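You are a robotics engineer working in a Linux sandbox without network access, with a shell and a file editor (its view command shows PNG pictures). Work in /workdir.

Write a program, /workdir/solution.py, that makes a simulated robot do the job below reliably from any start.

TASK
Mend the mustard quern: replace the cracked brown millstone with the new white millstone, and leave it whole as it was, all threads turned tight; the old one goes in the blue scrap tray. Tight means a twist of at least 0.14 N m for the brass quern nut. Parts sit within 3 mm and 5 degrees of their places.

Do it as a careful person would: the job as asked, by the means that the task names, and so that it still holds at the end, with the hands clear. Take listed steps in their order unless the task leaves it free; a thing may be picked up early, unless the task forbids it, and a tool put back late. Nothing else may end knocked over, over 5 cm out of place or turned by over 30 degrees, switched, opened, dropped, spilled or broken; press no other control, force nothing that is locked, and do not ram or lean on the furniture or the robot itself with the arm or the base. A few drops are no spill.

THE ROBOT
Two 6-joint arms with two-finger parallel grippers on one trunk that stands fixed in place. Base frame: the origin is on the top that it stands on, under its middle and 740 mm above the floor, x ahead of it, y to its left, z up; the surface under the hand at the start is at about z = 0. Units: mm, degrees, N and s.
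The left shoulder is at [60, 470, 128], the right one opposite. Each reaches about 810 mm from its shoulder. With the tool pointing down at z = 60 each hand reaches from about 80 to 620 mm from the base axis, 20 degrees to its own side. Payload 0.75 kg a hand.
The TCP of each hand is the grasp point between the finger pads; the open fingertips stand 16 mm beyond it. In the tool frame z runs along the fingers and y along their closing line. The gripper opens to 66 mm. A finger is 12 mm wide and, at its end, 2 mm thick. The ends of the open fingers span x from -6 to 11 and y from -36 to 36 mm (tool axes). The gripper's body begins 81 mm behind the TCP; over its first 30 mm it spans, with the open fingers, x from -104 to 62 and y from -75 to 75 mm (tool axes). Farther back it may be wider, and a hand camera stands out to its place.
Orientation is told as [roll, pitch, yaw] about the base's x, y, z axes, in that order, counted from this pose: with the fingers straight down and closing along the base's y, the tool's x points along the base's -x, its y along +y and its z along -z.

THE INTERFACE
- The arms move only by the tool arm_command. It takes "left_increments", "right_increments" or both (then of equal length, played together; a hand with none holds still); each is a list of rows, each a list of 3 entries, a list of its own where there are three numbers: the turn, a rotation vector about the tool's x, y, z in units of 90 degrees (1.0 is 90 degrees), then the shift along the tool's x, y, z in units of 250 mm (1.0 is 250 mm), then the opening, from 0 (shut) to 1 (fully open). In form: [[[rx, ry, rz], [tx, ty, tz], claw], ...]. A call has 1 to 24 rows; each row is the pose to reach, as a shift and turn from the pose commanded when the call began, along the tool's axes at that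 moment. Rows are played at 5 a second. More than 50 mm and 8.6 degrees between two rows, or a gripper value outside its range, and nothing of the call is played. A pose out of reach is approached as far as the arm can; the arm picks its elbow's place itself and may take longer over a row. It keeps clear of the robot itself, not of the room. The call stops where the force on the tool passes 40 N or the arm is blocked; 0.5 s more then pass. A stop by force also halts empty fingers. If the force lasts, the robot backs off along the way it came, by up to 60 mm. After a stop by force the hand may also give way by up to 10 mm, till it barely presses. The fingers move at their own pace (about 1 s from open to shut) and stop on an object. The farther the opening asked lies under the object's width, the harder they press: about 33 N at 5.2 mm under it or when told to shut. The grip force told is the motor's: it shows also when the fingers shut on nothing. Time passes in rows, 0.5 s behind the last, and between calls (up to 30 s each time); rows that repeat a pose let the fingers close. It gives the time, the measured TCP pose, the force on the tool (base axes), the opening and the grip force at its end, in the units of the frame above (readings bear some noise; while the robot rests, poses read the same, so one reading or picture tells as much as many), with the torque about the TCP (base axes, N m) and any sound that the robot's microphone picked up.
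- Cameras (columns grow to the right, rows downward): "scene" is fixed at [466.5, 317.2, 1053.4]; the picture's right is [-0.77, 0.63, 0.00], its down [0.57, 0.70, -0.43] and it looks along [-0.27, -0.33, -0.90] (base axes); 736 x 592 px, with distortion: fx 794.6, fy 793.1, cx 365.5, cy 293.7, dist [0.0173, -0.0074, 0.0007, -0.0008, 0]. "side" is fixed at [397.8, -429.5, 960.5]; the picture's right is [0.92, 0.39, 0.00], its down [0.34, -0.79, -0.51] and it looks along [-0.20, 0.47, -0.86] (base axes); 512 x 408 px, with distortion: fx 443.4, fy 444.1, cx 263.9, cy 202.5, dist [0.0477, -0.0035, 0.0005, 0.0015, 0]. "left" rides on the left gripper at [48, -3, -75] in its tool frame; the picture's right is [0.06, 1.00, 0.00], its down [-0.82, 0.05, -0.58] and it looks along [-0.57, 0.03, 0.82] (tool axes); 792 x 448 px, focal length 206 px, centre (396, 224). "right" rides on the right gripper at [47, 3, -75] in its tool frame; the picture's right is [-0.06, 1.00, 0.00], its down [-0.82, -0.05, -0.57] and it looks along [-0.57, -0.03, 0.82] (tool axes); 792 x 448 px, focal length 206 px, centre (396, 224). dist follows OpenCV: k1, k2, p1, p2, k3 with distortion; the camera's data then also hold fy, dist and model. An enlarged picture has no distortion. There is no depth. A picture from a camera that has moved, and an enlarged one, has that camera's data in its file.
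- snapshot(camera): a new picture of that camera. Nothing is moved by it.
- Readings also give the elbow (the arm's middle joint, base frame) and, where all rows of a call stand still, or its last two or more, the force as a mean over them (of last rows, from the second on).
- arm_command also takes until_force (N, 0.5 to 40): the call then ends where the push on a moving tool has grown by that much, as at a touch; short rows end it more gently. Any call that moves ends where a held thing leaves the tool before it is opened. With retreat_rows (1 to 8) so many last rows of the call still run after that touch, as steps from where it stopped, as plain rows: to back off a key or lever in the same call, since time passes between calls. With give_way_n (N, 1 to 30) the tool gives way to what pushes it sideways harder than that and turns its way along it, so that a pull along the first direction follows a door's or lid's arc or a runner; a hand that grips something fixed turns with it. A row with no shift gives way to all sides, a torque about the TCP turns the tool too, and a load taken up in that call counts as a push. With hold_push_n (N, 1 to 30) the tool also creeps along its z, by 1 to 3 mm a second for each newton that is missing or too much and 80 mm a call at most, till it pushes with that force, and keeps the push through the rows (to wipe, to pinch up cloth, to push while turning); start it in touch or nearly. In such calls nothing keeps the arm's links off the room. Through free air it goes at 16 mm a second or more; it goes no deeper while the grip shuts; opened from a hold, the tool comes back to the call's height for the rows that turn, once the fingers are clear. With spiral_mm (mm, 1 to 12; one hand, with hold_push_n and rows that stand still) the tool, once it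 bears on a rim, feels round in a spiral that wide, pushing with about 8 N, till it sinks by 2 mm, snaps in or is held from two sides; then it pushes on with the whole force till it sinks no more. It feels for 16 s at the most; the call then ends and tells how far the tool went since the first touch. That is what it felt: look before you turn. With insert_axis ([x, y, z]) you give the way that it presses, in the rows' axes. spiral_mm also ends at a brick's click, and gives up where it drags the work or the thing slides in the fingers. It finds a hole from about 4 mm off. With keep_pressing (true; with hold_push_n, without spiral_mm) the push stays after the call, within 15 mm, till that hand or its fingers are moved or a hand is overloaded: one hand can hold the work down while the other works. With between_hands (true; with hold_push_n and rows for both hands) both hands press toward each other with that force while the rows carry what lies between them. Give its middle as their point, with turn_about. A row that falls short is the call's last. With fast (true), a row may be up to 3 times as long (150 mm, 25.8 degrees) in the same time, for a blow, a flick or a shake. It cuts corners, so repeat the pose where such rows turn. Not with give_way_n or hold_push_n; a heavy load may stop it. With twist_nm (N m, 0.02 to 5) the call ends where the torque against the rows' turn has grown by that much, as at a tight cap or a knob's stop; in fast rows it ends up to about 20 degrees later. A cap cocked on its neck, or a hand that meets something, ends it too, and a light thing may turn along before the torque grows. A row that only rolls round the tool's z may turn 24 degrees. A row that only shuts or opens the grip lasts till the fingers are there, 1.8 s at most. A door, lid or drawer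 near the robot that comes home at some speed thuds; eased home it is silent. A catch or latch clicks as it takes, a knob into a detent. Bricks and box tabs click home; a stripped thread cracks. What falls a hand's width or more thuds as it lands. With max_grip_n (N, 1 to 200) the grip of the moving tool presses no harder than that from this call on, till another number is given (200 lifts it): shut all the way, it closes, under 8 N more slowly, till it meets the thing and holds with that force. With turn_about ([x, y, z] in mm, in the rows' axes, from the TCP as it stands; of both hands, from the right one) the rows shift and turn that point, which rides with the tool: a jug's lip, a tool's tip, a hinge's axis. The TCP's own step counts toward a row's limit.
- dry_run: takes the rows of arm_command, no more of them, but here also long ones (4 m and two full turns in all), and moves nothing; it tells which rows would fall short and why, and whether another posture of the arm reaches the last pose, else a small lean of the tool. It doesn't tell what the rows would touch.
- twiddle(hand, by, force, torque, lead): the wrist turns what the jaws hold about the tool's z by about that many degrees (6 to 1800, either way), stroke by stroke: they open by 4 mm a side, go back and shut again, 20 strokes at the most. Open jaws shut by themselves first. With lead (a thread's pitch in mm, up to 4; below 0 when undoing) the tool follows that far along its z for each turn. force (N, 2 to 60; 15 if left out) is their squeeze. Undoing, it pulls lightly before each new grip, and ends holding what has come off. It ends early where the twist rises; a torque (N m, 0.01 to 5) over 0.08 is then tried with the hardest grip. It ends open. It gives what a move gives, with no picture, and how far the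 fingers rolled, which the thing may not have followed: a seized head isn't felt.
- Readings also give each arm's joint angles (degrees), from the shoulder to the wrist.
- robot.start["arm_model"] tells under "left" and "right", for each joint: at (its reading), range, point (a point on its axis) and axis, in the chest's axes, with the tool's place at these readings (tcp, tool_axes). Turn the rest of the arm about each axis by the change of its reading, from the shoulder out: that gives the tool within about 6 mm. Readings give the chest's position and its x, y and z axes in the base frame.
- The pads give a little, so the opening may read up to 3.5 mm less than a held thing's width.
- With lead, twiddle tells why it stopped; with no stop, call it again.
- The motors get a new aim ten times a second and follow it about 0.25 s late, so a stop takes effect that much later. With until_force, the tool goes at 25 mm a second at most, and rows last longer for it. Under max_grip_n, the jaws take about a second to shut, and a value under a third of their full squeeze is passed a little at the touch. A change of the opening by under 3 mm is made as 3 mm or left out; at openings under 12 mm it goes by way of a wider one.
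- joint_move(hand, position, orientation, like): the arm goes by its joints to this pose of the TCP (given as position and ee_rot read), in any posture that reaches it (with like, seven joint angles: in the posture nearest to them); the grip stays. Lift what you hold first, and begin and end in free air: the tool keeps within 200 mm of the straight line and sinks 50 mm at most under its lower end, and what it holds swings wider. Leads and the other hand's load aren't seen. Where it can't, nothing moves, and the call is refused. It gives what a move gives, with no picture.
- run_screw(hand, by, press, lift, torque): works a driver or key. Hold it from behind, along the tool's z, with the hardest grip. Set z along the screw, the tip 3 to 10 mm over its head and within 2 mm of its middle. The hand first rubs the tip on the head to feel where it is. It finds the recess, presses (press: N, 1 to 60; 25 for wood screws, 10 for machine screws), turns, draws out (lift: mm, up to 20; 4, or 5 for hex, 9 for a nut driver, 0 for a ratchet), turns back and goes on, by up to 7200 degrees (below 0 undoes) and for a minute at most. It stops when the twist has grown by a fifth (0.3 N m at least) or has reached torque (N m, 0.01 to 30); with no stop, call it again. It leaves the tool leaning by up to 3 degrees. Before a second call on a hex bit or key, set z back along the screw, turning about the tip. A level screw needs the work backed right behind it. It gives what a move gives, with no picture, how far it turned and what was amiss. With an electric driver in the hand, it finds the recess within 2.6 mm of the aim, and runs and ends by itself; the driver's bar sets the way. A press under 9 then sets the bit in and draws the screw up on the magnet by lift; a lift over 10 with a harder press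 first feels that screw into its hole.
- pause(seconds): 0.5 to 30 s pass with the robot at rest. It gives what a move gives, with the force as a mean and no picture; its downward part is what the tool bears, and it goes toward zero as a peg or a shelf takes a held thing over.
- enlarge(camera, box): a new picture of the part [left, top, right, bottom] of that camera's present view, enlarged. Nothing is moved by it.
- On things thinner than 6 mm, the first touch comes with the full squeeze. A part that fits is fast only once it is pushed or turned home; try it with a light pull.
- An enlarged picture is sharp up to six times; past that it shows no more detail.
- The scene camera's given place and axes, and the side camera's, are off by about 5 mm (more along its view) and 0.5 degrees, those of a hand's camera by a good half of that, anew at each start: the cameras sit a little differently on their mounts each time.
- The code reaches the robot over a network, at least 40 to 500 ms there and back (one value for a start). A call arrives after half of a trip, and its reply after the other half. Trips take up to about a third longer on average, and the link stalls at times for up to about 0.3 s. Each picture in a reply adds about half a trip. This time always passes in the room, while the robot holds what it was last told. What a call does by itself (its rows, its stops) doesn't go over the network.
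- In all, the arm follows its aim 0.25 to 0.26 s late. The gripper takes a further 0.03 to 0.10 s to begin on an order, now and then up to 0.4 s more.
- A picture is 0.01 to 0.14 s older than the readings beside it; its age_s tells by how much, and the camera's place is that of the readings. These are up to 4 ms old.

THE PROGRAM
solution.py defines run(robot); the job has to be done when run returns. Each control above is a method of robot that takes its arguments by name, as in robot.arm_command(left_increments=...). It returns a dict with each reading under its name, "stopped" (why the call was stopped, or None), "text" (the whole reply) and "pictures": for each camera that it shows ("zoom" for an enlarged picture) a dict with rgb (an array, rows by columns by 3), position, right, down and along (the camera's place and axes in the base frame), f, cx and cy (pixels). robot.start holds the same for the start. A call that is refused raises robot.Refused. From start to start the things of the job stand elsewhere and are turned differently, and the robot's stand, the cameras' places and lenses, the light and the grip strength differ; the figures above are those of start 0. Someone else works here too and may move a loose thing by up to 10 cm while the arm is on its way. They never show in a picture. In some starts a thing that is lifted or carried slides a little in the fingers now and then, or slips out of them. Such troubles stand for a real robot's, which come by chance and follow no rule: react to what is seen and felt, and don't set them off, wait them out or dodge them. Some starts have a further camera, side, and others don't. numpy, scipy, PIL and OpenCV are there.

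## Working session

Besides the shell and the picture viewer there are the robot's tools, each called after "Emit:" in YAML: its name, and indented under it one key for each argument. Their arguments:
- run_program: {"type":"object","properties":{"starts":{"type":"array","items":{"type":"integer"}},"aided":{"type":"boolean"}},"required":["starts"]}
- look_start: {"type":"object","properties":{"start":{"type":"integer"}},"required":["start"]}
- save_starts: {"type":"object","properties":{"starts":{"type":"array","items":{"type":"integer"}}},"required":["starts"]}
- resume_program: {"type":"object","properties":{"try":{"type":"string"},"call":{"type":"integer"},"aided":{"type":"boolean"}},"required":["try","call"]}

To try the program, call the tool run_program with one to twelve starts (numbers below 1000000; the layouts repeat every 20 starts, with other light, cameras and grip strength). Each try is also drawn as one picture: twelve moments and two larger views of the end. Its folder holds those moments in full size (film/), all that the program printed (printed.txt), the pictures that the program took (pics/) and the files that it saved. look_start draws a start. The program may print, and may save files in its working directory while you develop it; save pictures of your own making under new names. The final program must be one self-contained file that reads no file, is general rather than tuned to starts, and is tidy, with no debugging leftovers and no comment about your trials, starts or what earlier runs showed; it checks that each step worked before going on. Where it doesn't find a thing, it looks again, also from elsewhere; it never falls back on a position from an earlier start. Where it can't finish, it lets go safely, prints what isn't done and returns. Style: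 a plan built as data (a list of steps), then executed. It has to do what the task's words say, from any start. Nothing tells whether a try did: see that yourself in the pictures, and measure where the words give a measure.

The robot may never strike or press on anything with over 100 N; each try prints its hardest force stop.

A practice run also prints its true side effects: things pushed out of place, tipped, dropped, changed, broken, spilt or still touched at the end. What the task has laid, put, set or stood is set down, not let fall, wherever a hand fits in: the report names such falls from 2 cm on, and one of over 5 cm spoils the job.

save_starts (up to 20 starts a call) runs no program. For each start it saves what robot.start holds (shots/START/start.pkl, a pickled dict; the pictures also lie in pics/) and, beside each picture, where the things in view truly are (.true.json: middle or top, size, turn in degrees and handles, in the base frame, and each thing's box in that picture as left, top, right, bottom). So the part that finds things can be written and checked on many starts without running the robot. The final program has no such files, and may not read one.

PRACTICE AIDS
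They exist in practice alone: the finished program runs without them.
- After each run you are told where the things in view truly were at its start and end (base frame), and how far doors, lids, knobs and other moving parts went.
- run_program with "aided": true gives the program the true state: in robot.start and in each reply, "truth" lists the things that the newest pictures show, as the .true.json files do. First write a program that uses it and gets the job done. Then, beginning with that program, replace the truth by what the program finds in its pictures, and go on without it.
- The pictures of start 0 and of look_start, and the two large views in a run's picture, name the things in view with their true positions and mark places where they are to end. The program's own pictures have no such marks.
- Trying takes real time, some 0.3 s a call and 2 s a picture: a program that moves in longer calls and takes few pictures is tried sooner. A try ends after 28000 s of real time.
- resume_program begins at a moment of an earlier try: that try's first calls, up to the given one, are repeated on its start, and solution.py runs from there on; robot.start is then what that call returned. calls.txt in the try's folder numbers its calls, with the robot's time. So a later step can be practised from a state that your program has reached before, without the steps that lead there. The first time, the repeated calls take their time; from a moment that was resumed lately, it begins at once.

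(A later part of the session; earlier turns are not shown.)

View /tmp/m0.png

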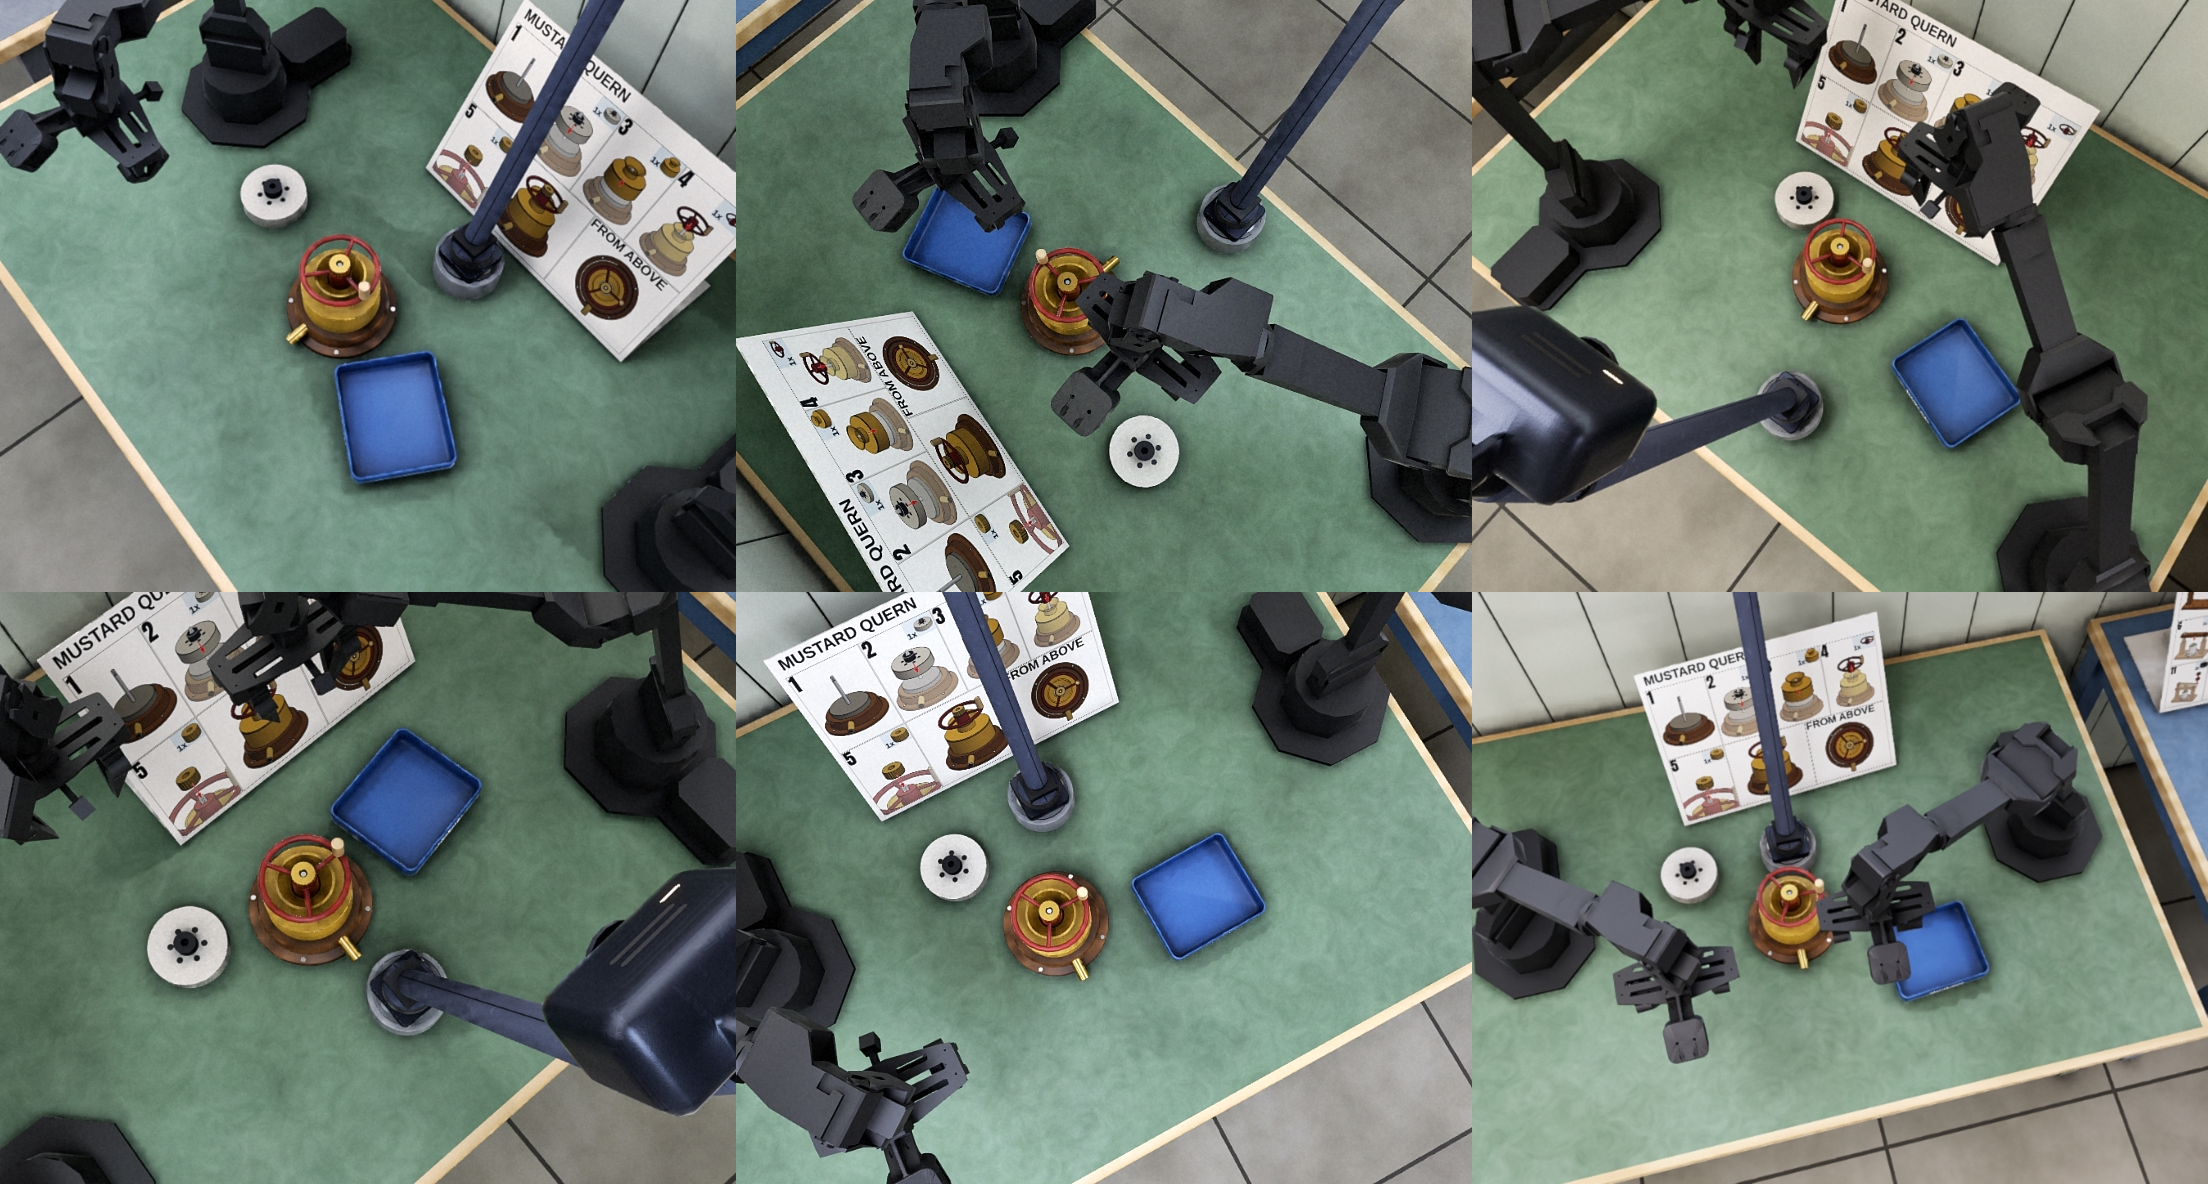

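View /tmp/m1.png

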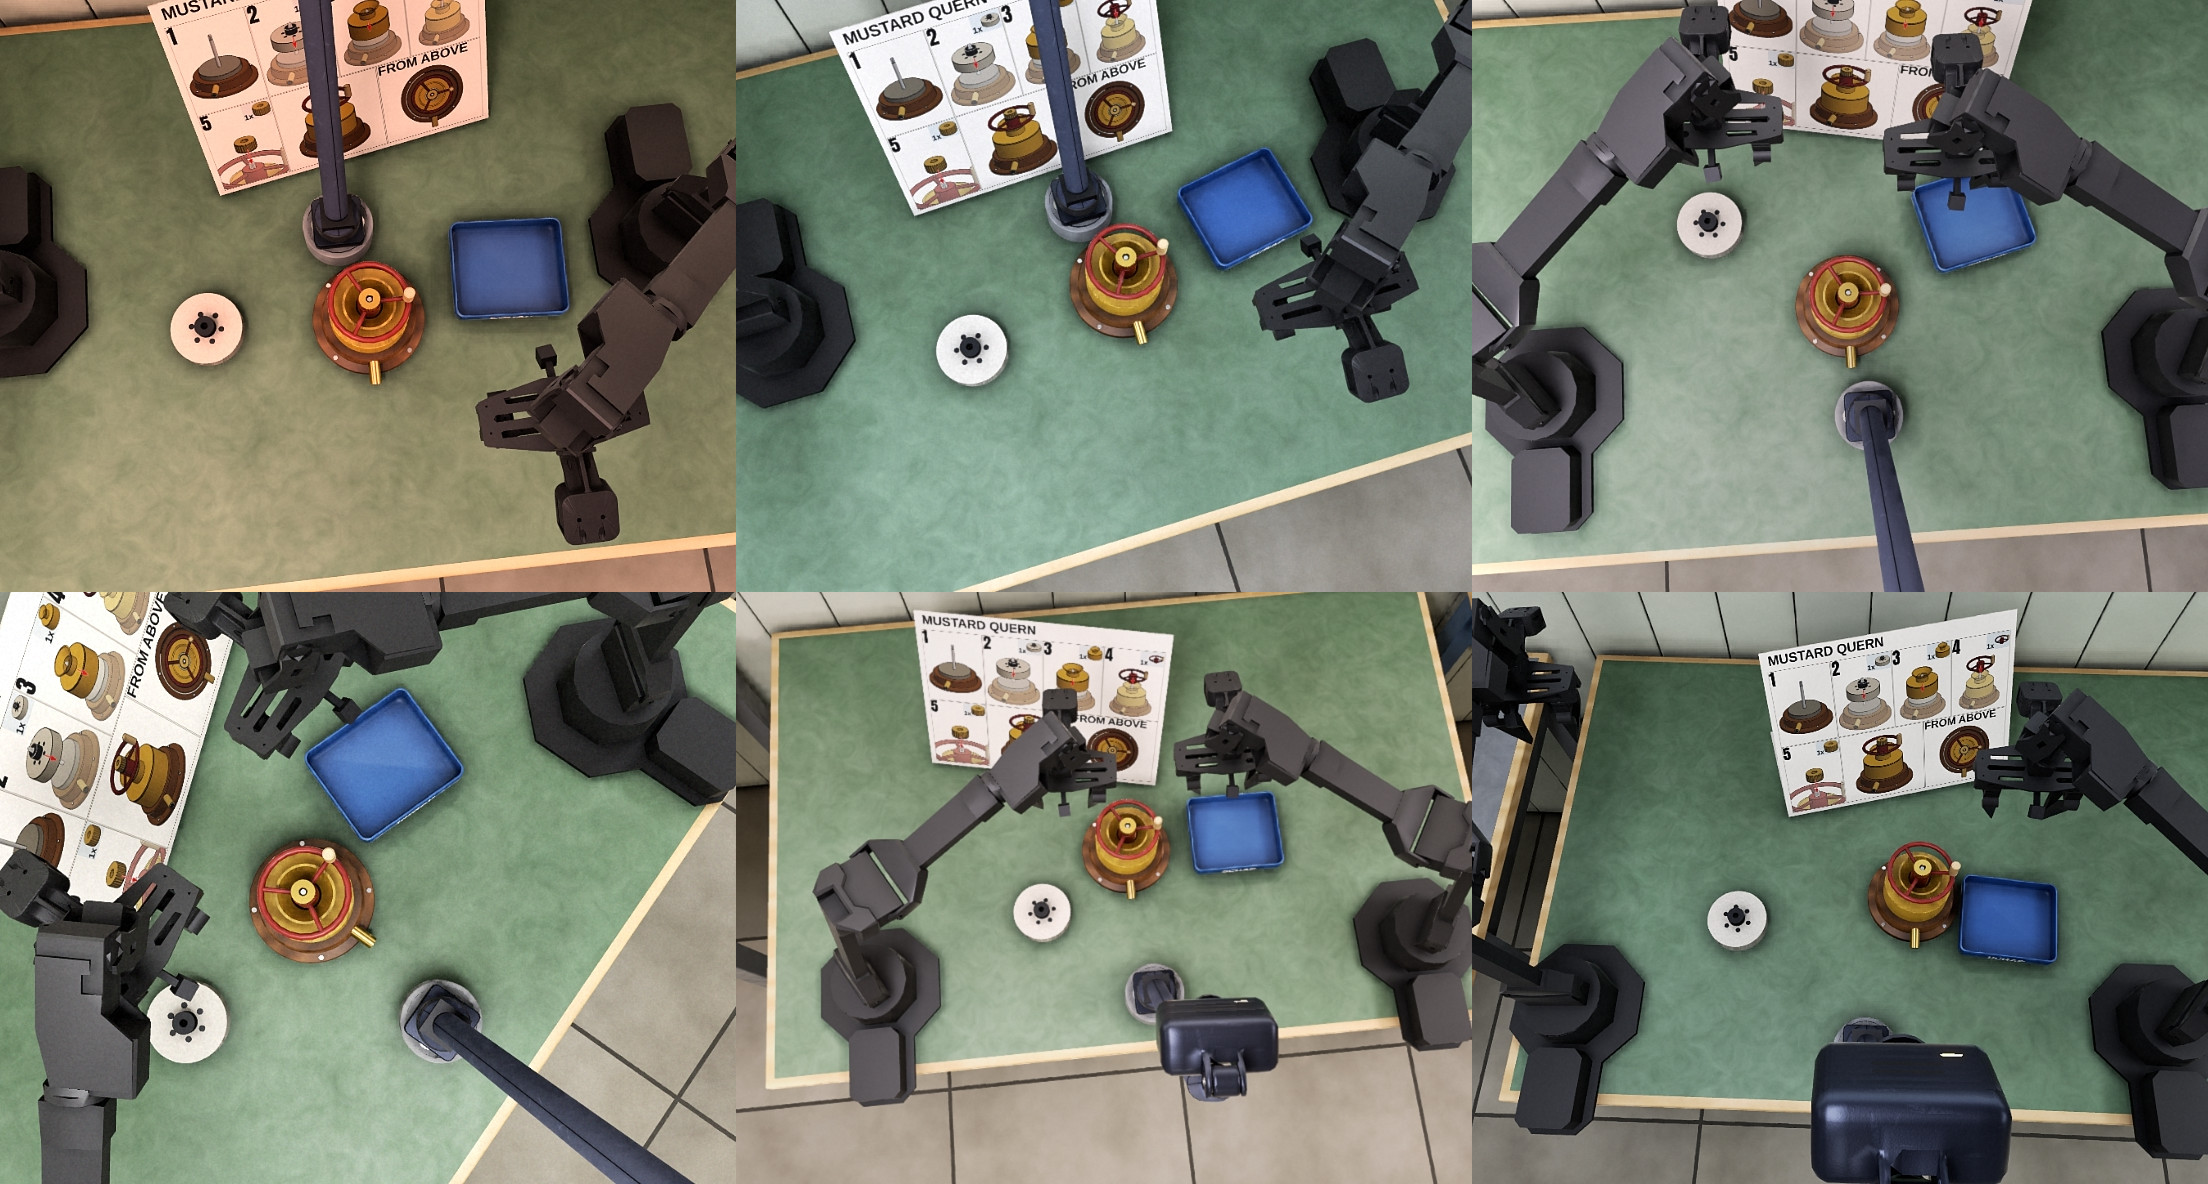

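View /tmp/m2.png

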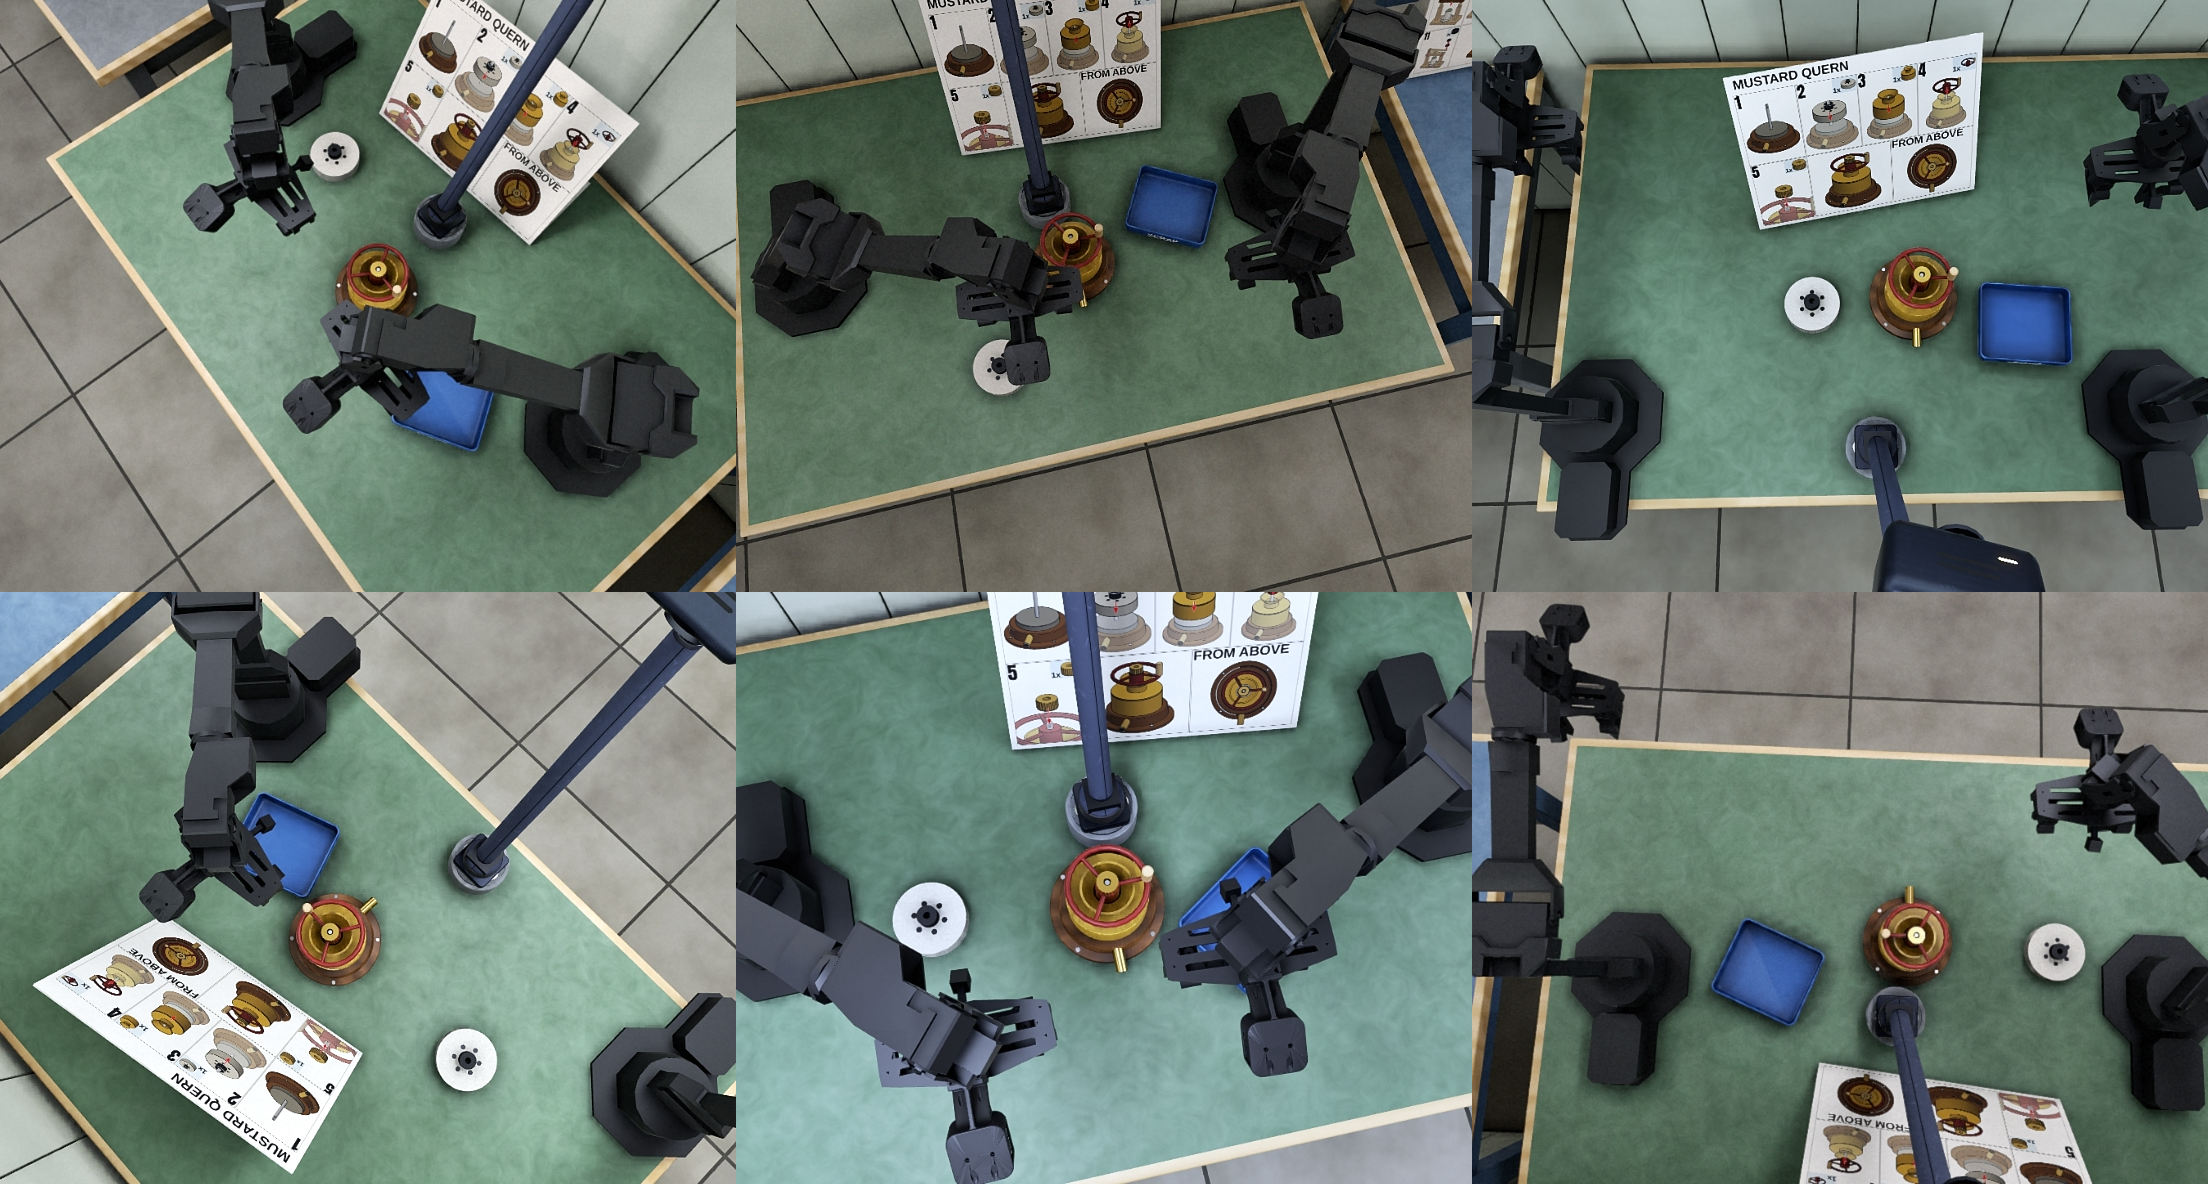

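```bash
cd /workdir && cat > solution.py <<'E'
import numpy as np, cv2
def run(robot):
    def z(cam,box,name):
        r=robot.enlarge(camera=cam,box=box)
        p=r['pictures']['zoom']
        print(name,r['text'],p['rgb'].shape,{k:v for k,v in p.items() if k!='rgb'})
    z('scene',[260,85,370,165],'a')
    z('scene',[320,65,430,150],'b')
    z('scene',[400,50,510,135],'c')
    z('scene',[270,150,370,230],'d')
    z('scene',[340,135,500,215],'e')
    z('scene',[385,240,505,350],'q')
    z('scene',[290,265,390,345],'s')
    print(robot.start['truth'])
    print([k for k in dir(robot) if not k.startswith('_')])
E
```

```text
(no output)
```

Emit:
run_program:
  starts: [14]
  aided: true

```text
start 14: the program ran to its end; ended at 3 s after 7 calls; force stops 0; side effects: none; picture: runs/002_start14/film.png
truly, at the start (base frame, mm): new white millstone middle [254.0, 104.0, 21.0], turned 120.0 degrees; yellow stone cover middle [268.0, -80.0, 73.0], turned -90.0 degrees; red hand wheel middle [268.0, -81.0, 122.0], turned -90.0 degrees; brass quern nut middle [268.0, -80.0, 133.0], turned -90.0 degrees; cracked brown millstone middle [268.0, -80.0, 69.0], turned -90.0 degrees; quern scrap top [210.0, -274.0, 4.0], turned -95.0 degrees; blue scrap tray middle [210.0, -274.0, 15.0], turned -95.0 degrees
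truly, at the end (base frame, mm): new white millstone middle [254.0, 104.0, 21.0], turned 120.0 degrees; yellow stone cover middle [268.0, -80.0, 73.0], turned -90.0 degrees; red hand wheel middle [268.0, -81.0, 122.0], turned -90.0 degrees; brass quern nut middle [268.0, -80.0, 133.0], turned -90.0 degrees; cracked brown millstone middle [268.0, -80.0, 69.0], turned -90.0 degrees; quern scrap top [210.0, -274.0, 4.0], turned -95.0 degrees; blue scrap tray middle [210.0, -274.0, 15.0], turned -95.0 degrees
 'age_s': 0.041}
c 6.70 times; it has an f, cx and cy of its own (589, 736, 3) {'position': array([ -46.7,   55.2, 1101.1]), 'right': array([-0.0207, -0.9998,  0.    ]), 'down': array([-0.9618,  0.0199, -0.273 ]), 'along': array([ 0.2729, -0.0057, -0.962 ]), 'f': 4149.2, 'cx': -231.2, 'cy': 1643.3, 'age_s': 0.028}
d 7.35 times; it has an f, cx and cy of its own (589, 736, 3) {'position': array([ -46.7,   55.2, 1101.1]), 'right': array([-0.0207, -0.9998,  0.    ]), 'down': array([-0.9618,  0.0199, -0.273 ]), 'along': array([ 0.2729, -0.0057, -0.962 ]), 'f': 4552.3, 'cx': 702.0, 'cy': 1057.9, 'age_s': 0.048}
e 4.60 times; it has an f, cx and cy of its own (589, 736, 3) {'position': array([ -46.7,   55.2, 1101.1]), 'right': array([-0.0207, -0.9998,  0.    ]), 'down': array([-0.9618,  0.0199, -0.273 ]), 'along': array([ 0.2729, -0.0057, -0.962 ]), 'f': 2849.5, 'cx': 117.3, 'cy': 841.3, 'age_s': 0.025}
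q 5.34 times; it has an f, cx and cy of its own (589, 736, 3) {'position': array([ -46.7,   55.2, 1101.1]), 'right': array([-0.0207, -0.9998,  0.    ]), 'down': array([-0.9618,  0.0199, -0.273 ]), 'along': array([ 0.2729, -0.0057, -0.962 ]), 'f': 3309.5, 'cx': -56.9, 'cy': 287.3, 'age_s': 0.022}
s 7.34 times; it has an f, cx and cy of its own (589, 736, 3) {'position': array([ -46.7,   55.2, 1101.1]), 'right': array([-0.0207, -0.9998,  0.    ]), 'down': array([-0.9618,  0.0199, -0.273 ]), 'along': array([ 0.2729, -0.0057, -0.962 ]), 'f': 4547.7, 'cx': 554.9, 'cy': 211.2, 'age_s': 0.043}
[{'name': 'new white millstone', 'centre': [254.0, 104.0, 21.0], 'size': [100.0, 100.0, 42.0], 'yaw': 120.0, 'tilt': 0, 'foot_top_z': [0.0, 42.0]}, {'name': 'yellow stone cover', 'centre': [268.0, -80.0, 73.0], 'size': [109.0, 109.0, 76.0], 'yaw': -90.0, 'tilt': 0, 'foot_top_z': [35.0, 111.0]}, {'name': 'red hand wheel', 'centre': [268.0, -81.0, 122.0], 'size': [112.0, 110.0, 64.0], 'yaw': -90.0, 'tilt': 0, 'foot_top_z': [90.0, 154.0]}, {'name': 'brass quern nut', 'centre': [268.0, -80.0, 133.0], 'size': [28.0, 28.0, 14.0], 'yaw': -90.0, 'tilt': 0, 'foot_top_z': [126.0, 140.0]}, {'name': 'cracked brown millstone', 'centre': [268.0, -80.0, 69.0], 'size': [100.0, 100.0, 42.0], 'yaw': -90.0, 'tilt': 0, 'foot_top_z': [48.0, 90.0]}, {'name': 'quern scrap', 'top': [210.0, -274.0, 4.0], 'size': [154.0, 134.0], 'yaw': -95.0}, {'name': 'blue scrap tray', 'centre': [210.0, -274.0, 15.0], 'size': [160.0, 140.0, 30.0], 'yaw': -95.0, 'tilt': 0, 'foot_top_z': [0.0, 30.0]}]
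['Refused', 'start']
```

```bash
cd /workdir && ls -R runs | head -60; cat runs/002_start14/calls.txt; cat > mont.py <<'E'
import sys,cv2,numpy as np
# usage: mont.py out cols width files...
out,cols,w=sys.argv[1],int(sys.argv[2]),int(sys.argv[3])
ims=[]
for f in sys.argv[4:]:
    im=cv2.imread(f); im=cv2.resize(im,(w,int(im.shape[0]*w/im.shape[1])),interpolation=cv2.INTER_AREA if w<im.shape[1] else cv2.INTER_CUBIC)
    cv2.putText(im,f.split('/')[-1][:-4],(3,14),0,0.5,(0,255,255),1)
    ims.append(im)
while len(ims)%cols: ims.append(ims[0]*0)
rows=[]
for i in range(0,len(ims),cols):
    h=max(x.shape[0] for x in ims[i:i+cols])
    rows.append(np.hstack([np.pad(x,((0,h-x.shape[0]),(0,0),(0,0))) for x in ims[i:i+cols]]))
cv2.imwrite(out,np.vstack(rows))
E
python3 mont.py /tmp/m.png 3 660 $(ls runs/002_start14/pics/*zoom*.png)
```

```text
runs:
002_start14

runs/002_start14:
calls.txt
film
film.png
pics
printed.txt
solution.py

runs/002_start14/film:
00_0s.png
01_0s.png
02_0s.png
03_0s.png
04_0s.png
05_0s.png
06_3s.png
07_3s.png
08_3s.png
09_3s.png
10_3s.png
11_3s.png

runs/002_start14/pics:
000_left.json
000_left.png
000_right.json
000_right.png
000_scene.json
000_scene.png
000_side.json
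000_side.png
001_zoom.json
001_zoom.png
002_zoom.json
002_zoom.png
003_zoom.json
003_zoom.png
004_zoom.json
004_zoom.png
005_zoom.json
005_zoom.png
006_zoom.json
006_zoom.png
007_zoom.json
007_zoom.png
1 0.2 s enlarge
2 0.6 s enlarge
3 1.1 s enlarge
4 1.5 s enlarge
5 1.9 s enlarge
6 2.3 s enlarge
7 2.7 s enlarge
```

View /tmp/m.png

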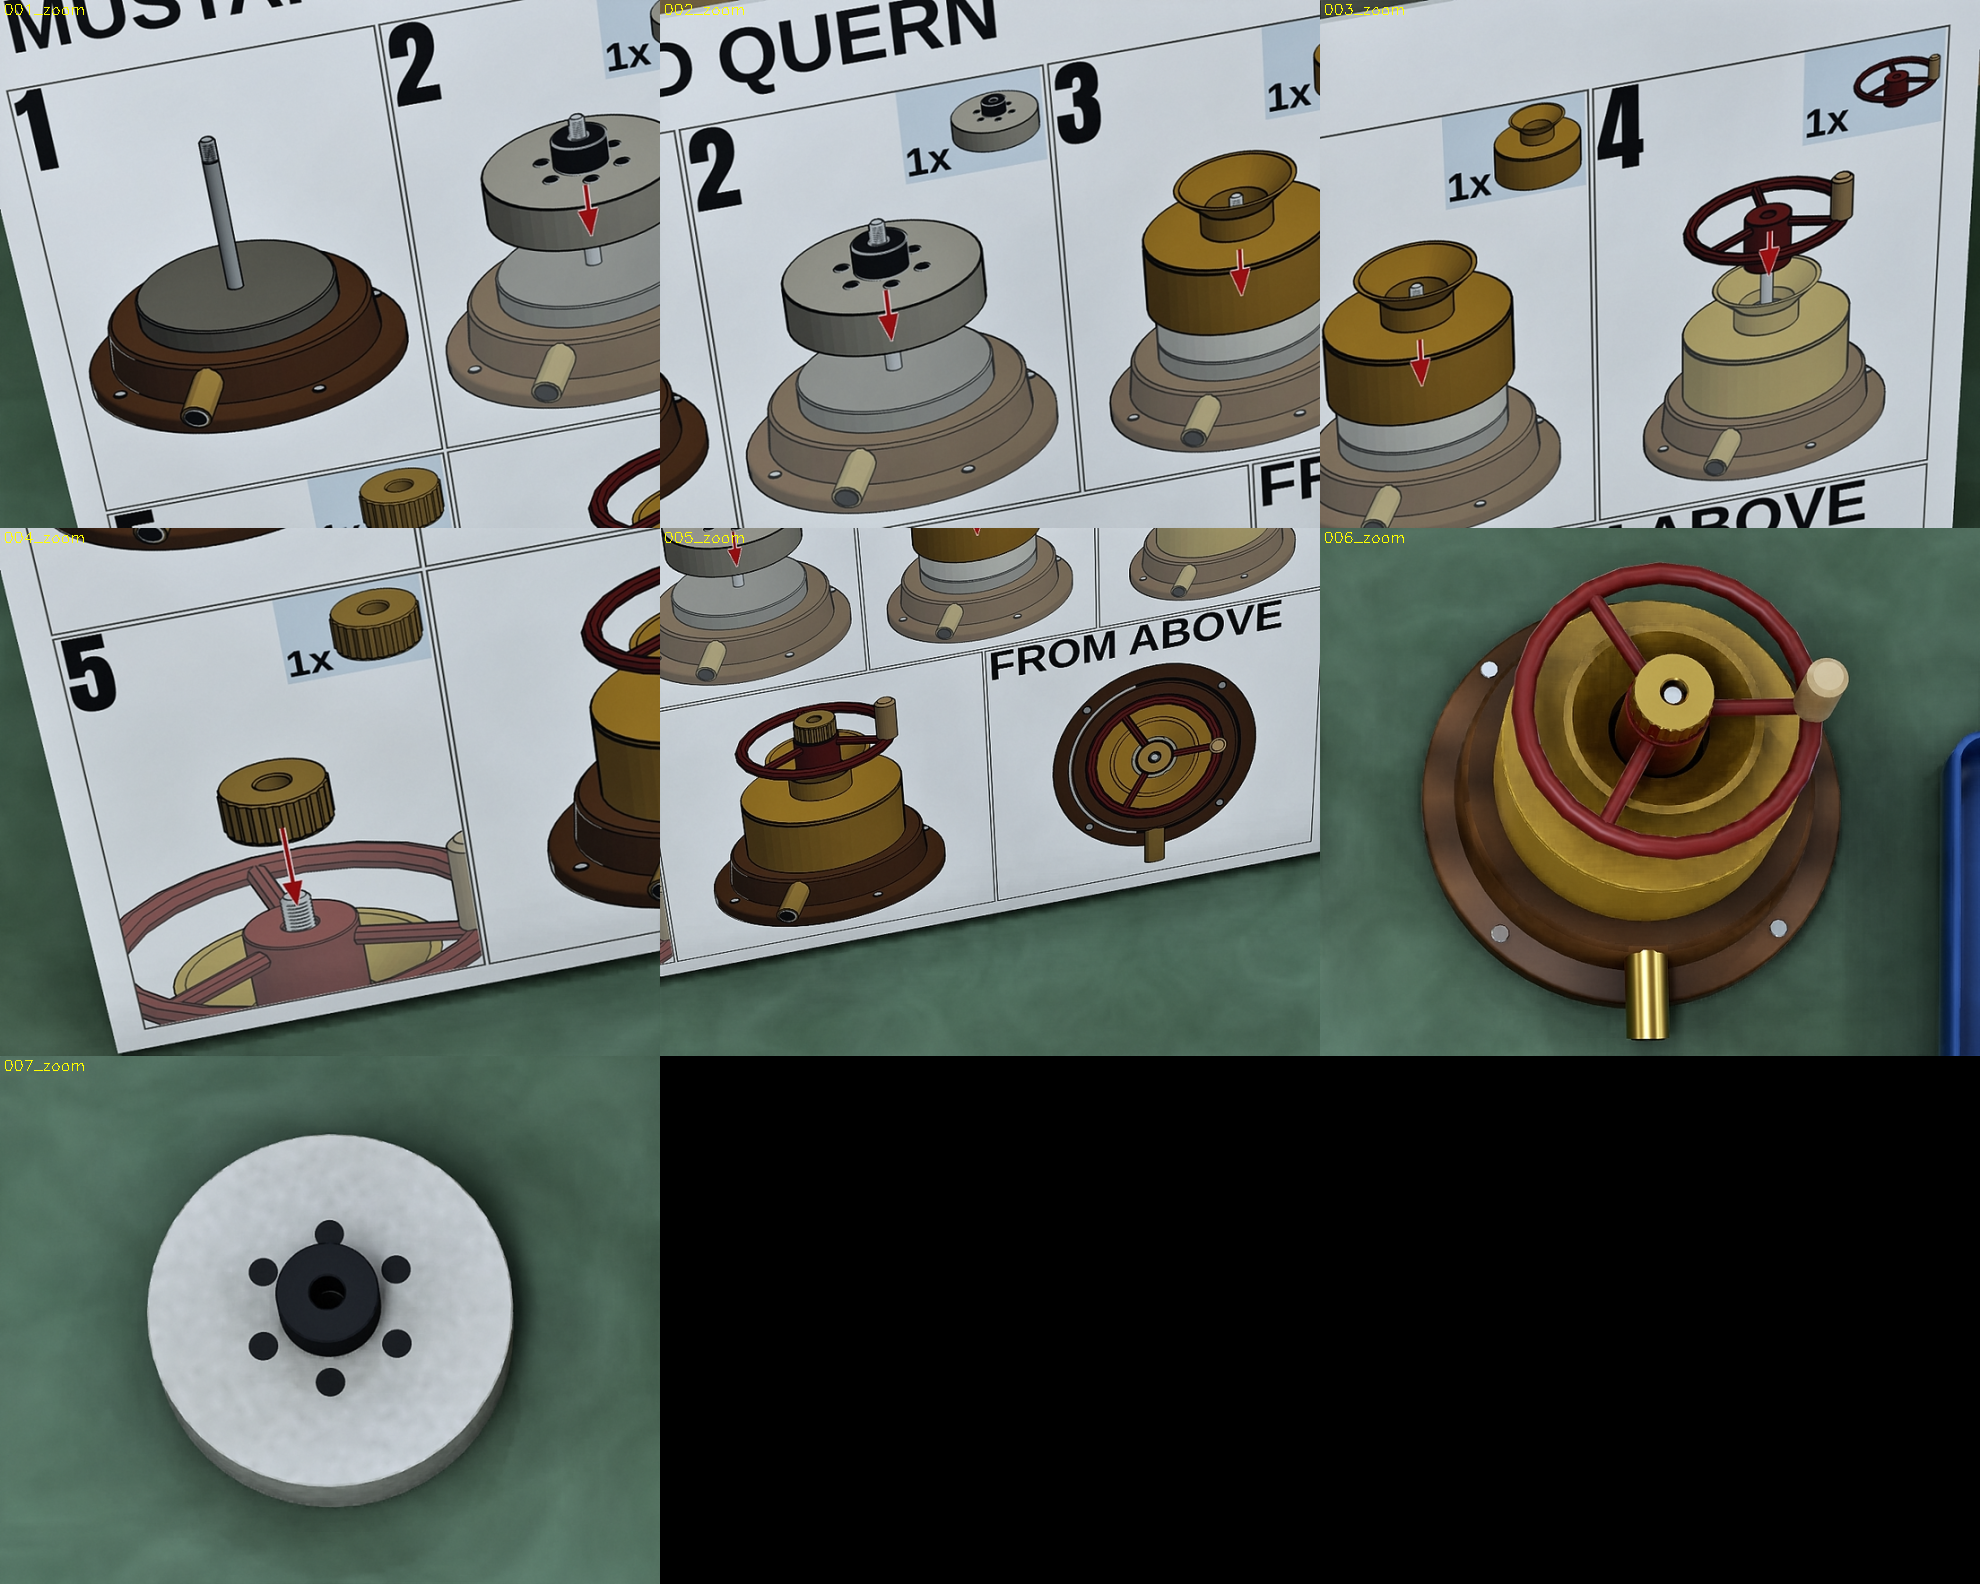

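```bash
cd /workdir
mkdir -p dev && cat > dev/base0.py <<'E'
import numpy as np, cv2, pickle, time
from scipy.spatial.transform import Rotation as Rot
DOWN=np.diag([-1.,1,-1])
def rpy(r,p,y): return Rot.from_euler('xyz',[r,p,y],degrees=True).as_matrix()@DOWN
class Arm:
    def __init__(s,robot,side):
        s.robot=robot; s.side=side; s.take(robot.start); s.claw=1.0
        s.cp,s.cR=s.p.copy(),s.R.copy()
    def take(s,r):
        s.r=r; h=s.side
        s.p=np.array(r[h+'_position'],float); s.R=rpy(*r[h+'_ee_rot'])
        return r
    def show(s,tag=''):
        h=s.side;r=s.r
        print(tag,'t',r['time_s'],'cmd',s.cp.round(1),'p',s.p,r[h+'_ee_rot'],'F',r[h+'_contact_force'],'T',r[h+'_ft_torque'],'w',r[h+'_gripper_width'],r[h+'_gripper_force'],r['stopped'])
    def cmd(s,p,R=None,claw=None,step=30,hold=0,n=1,**kw):
        R=s.cR if R is None else R
        if claw is not None: s.claw=claw
        p=np.array(p,float)
        d=p-s.cp; w=Rot.from_matrix(s.cR.T@R).as_rotvec(degrees=True)
        n=int(max(n,np.ceil(np.linalg.norm(d)/step),np.ceil(np.linalg.norm(w)/7)))
        if n+hold>24:
            s.cmd(s.cp+d/2,s.cR@Rot.from_rotvec(w/2,degrees=True).as_matrix(),step=step,**kw)
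            return s.cmd(p,R,step=step,hold=hold,**kw)
        d=s.cR.T@d
        rows=[[(w*min(1,i/n)/90).tolist(),(d*min(1,i/n)/250).tolist(),s.claw] for i in range(1,n+hold+1)]
        r=s.take(s.robot.arm_command(**{s.side+'_increments':rows},**kw))
        s.cp,s.cR=p,R
        return r
E
cat > dev/e1.py <<'E'
def run(robot):
    a=Arm(robot,'right')
    q=np.array([182,-70,0.])
    log=[]
    def shot():
        r=robot.snapshot(camera='right')
        log.append(({k:v for k,v in a.r.items() if k!='pictures'},r['pictures']['right']))
        return r
    t=time.time()
    r=a.cmd(q+[0,0,230],rpy(0,0,0)); print(r['text'],r.keys(),r['pictures'].keys(),time.time()-t); a.show()
    r=shot(); print(r['text'],r.keys(),time.time()-t)
    for d,o in [([0,0,185],(0,0,0)),([0,0,185],(0,0,45)),([0,0,185],(0,0,-45)),([0,-60,200],(0,0,70)),([0,-90,130],(0,-45,73)),([-25,-85,100],(0,-75,73)),([0,-100,200],(0,0,70)),([-35,-209,100],(0,0,0)),([-35,-209,100],(0,0,60)),([0,-100,230],(0,0,0)),([0,0,230],(0,0,0))]:
        a.cmd(q+d,rpy(*o)); a.show(str(o)); shot()
    for ax in range(3):
        for dd in [1,1,1,1,1,1,-1,-1,-1,-1,-1,-1,-1,-1]:
            a.cmd(a.cp+np.eye(3)[ax]*dd); a.show('s'); print('    ',a.r['right_joint angles'])
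    pickle.dump(log,open('log.pkl','wb'))
E
cat dev/base0.py dev/e1.py > solution.py
```

```text
(no output)
```

Emit:
run_program:
  starts: [0]
  aided: true

```text
start 0: the program ran to its end; ended at 59 s after 66 calls; force stops 1, the hardest at 62 N; side effects: none; picture: runs/003_start0/film.png
truly, at the start (base frame, mm): new white millstone middle [147.0, -279.0, 21.0], turned 156.0 degrees; yellow stone cover middle [182.0, -70.0, 73.0], turned 90.0 degrees; red hand wheel middle [182.0, -69.0, 122.0], turned 90.0 degrees; brass quern nut middle [182.0, -70.0, 133.0], turned 90.0 degrees; quern scrap top [233.0, 105.0, 4.0], turned 60.0 degrees
truly, at the end (base frame, mm): new white millstone middle [147.0, -279.0, 21.0], turned 156.0 degrees; yellow stone cover middle [182.0, -69.0, 73.0], turned 90.0 degrees; red hand wheel middle [181.0, -69.0, 122.0], turned 93.0 degrees; brass quern nut middle [182.0, -70.0, 133.0], turned 90.0 degrees; cracked brown millstone middle [182.0, -70.0, 69.0], turned 90.0 degrees; quern scrap top [233.0, 105.0, 4.0], turned 60.0 degrees; blue scrap tray middle [233.0, 105.0, 15.0], turned 60.0 degrees; quern leaflet middle [-166.0, 38.0, 133.0], turned 89.0 degrees
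, 49.8] F [0.4, 2.7, -0.3] T [-0.09, -0.01, -0.14] w 66.0 0.0 None
     [70.8, -25.7, 0.0, 152.3, 117.3, 2.4, -104.6]
s t 49.6 cmd [180. -72. 232.] p [ 161.3 -159.5  130.3] [18.8, -52.4, 50.0] F [0.7, 3.1, 0.5] T [-0.05, -0.05, -0.1] w 66.0 0.1 None
     [70.5, -25.9, 0.0, 152.3, 114.6, 2.5, -102.3]
s t 50.5 cmd [180. -72. 233.] p [ 160.1 -160.3  131.1] [19.3, -52.3, 49.7] F [0.6, 3.1, 0.9] T [-0.01, -0.03, -0.09] w 66.0 0.0 None
     [70.7, -26.3, 0.0, 152.4, 108.2, 2.5, -95.6]
s t 51.4 cmd [180. -72. 234.] p [ 160.8 -161.3  131.2] [19.2, -52.2, 49.6] F [0.8, 2.8, 0.9] T [-0.05, -0.03, -0.12] w 66.0 0.0 None
     [70.4, -26.6, 0.0, 152.5, 102.1, 2.6, -89.6]
s t 52.2 cmd [180. -72. 235.] p [ 160.5 -161.8  131.6] [19.0, -52.3, 50.0] F [0.0, 2.1, -0.6] T [-0.03, -0.04, -0.12] w 66.0 0.0 None
     [70.4, -26.7, 0.0, 152.5, 98.3, 2.6, -86.0]
s t 53.0 cmd [180. -72. 236.] p [ 160.4 -162.   132.2] [18.9, -52.4, 50.1] F [-0.5, 2.9, 0.7] T [-0.02, -0.05, -0.05] w 66.0 0.1 None
     [70.4, -26.9, 0.0, 152.6, 96.5, 2.6, -84.4]
s t 53.8 cmd [180. -72. 235.] p [ 160.4 -162.   132.2] [18.9, -52.4, 50.2] F [-0.1, 2.8, 0.0] T [-0.05, -0.05, -0.08] w 66.0 0.1 None
     [70.4, -26.9, 0.0, 152.6, 96.5, 2.6, -84.4]
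s t 54.6 cmd [180. -72. 234.] p [ 160.5 -162.2  131.9] [18.9, -52.3, 50.1] F [-0.8, 1.3, 0.1] T [-0.06, -0.05, -0.13] w 66.0 0.1 None
     [70.3, -26.9, 0.0, 152.6, 95.6, 2.7, -83.5]
s t 55.4 cmd [180. -72. 233.] p [ 160.6 -162.3  131.7] [19.0, -52.3, 50.1] F [-0.7, 0.2, -0.4] T [0.01, -0.04, -0.01] w 66.0 0.1 None
     [70.3, -26.9, 0.0, 152.6, 95.1, 2.7, -83.0]
s t 56.2 cmd [180. -72. 232.] p [ 160.6 -162.2  131.8] [19.0, -52.3, 50.1] F [-0.9, -0.6, -0.6] T [0.02, 0.03, -0.04] w 66.0 0.1 None
     [70.3, -26.9, 0.0, 152.6, 95.1, 2.7, -83.0]
s t 57.0 cmd [180. -72. 231.] p [ 160.6 -162.1  131.9] [19.0, -52.3, 50.1] F [-0.6, -0.5, -0.6] T [0.0, 0.01, -0.06] w 66.0 0.0 None
     [70.3, -26.9, 0.0, 152.6, 95.1, 2.7, -83.0]
s t 57.8 cmd [180. -72. 230.] p [ 160.8 -161.7  131.2] [19.2, -52.1, 49.7] F [-0.2, -3.0, -0.7] T [-0.01, 0.03, 0.06] w 66.0 0.0 None
     [70.2, -26.7, 0.0, 152.5, 95.9, 2.7, -83.5]
s t 58.6 cmd [180. -72. 229.] p [ 161.  -161.2  129.8] [18.9, -51.9, 50.0] F [-1.5, -3.9, -0.7] T [-0.02, -0.02, -0.02] w 66.0 0.0 None
     [70.2, -26.3, 0.0, 152.5, 98.3, 2.8, -86.1]
s t 59.4 cmd [180. -72. 228.] p [ 161.7 -160.7  129.4] [18.7, -52.0, 50.3] F [-0.9, -3.7, -1.0] T [-0.07, -0.07, -0.1] w 66.0 0.1 None
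     [70.1, -26.0, 0.0, 152.4, 101.9, 2.8, -89.8]
```

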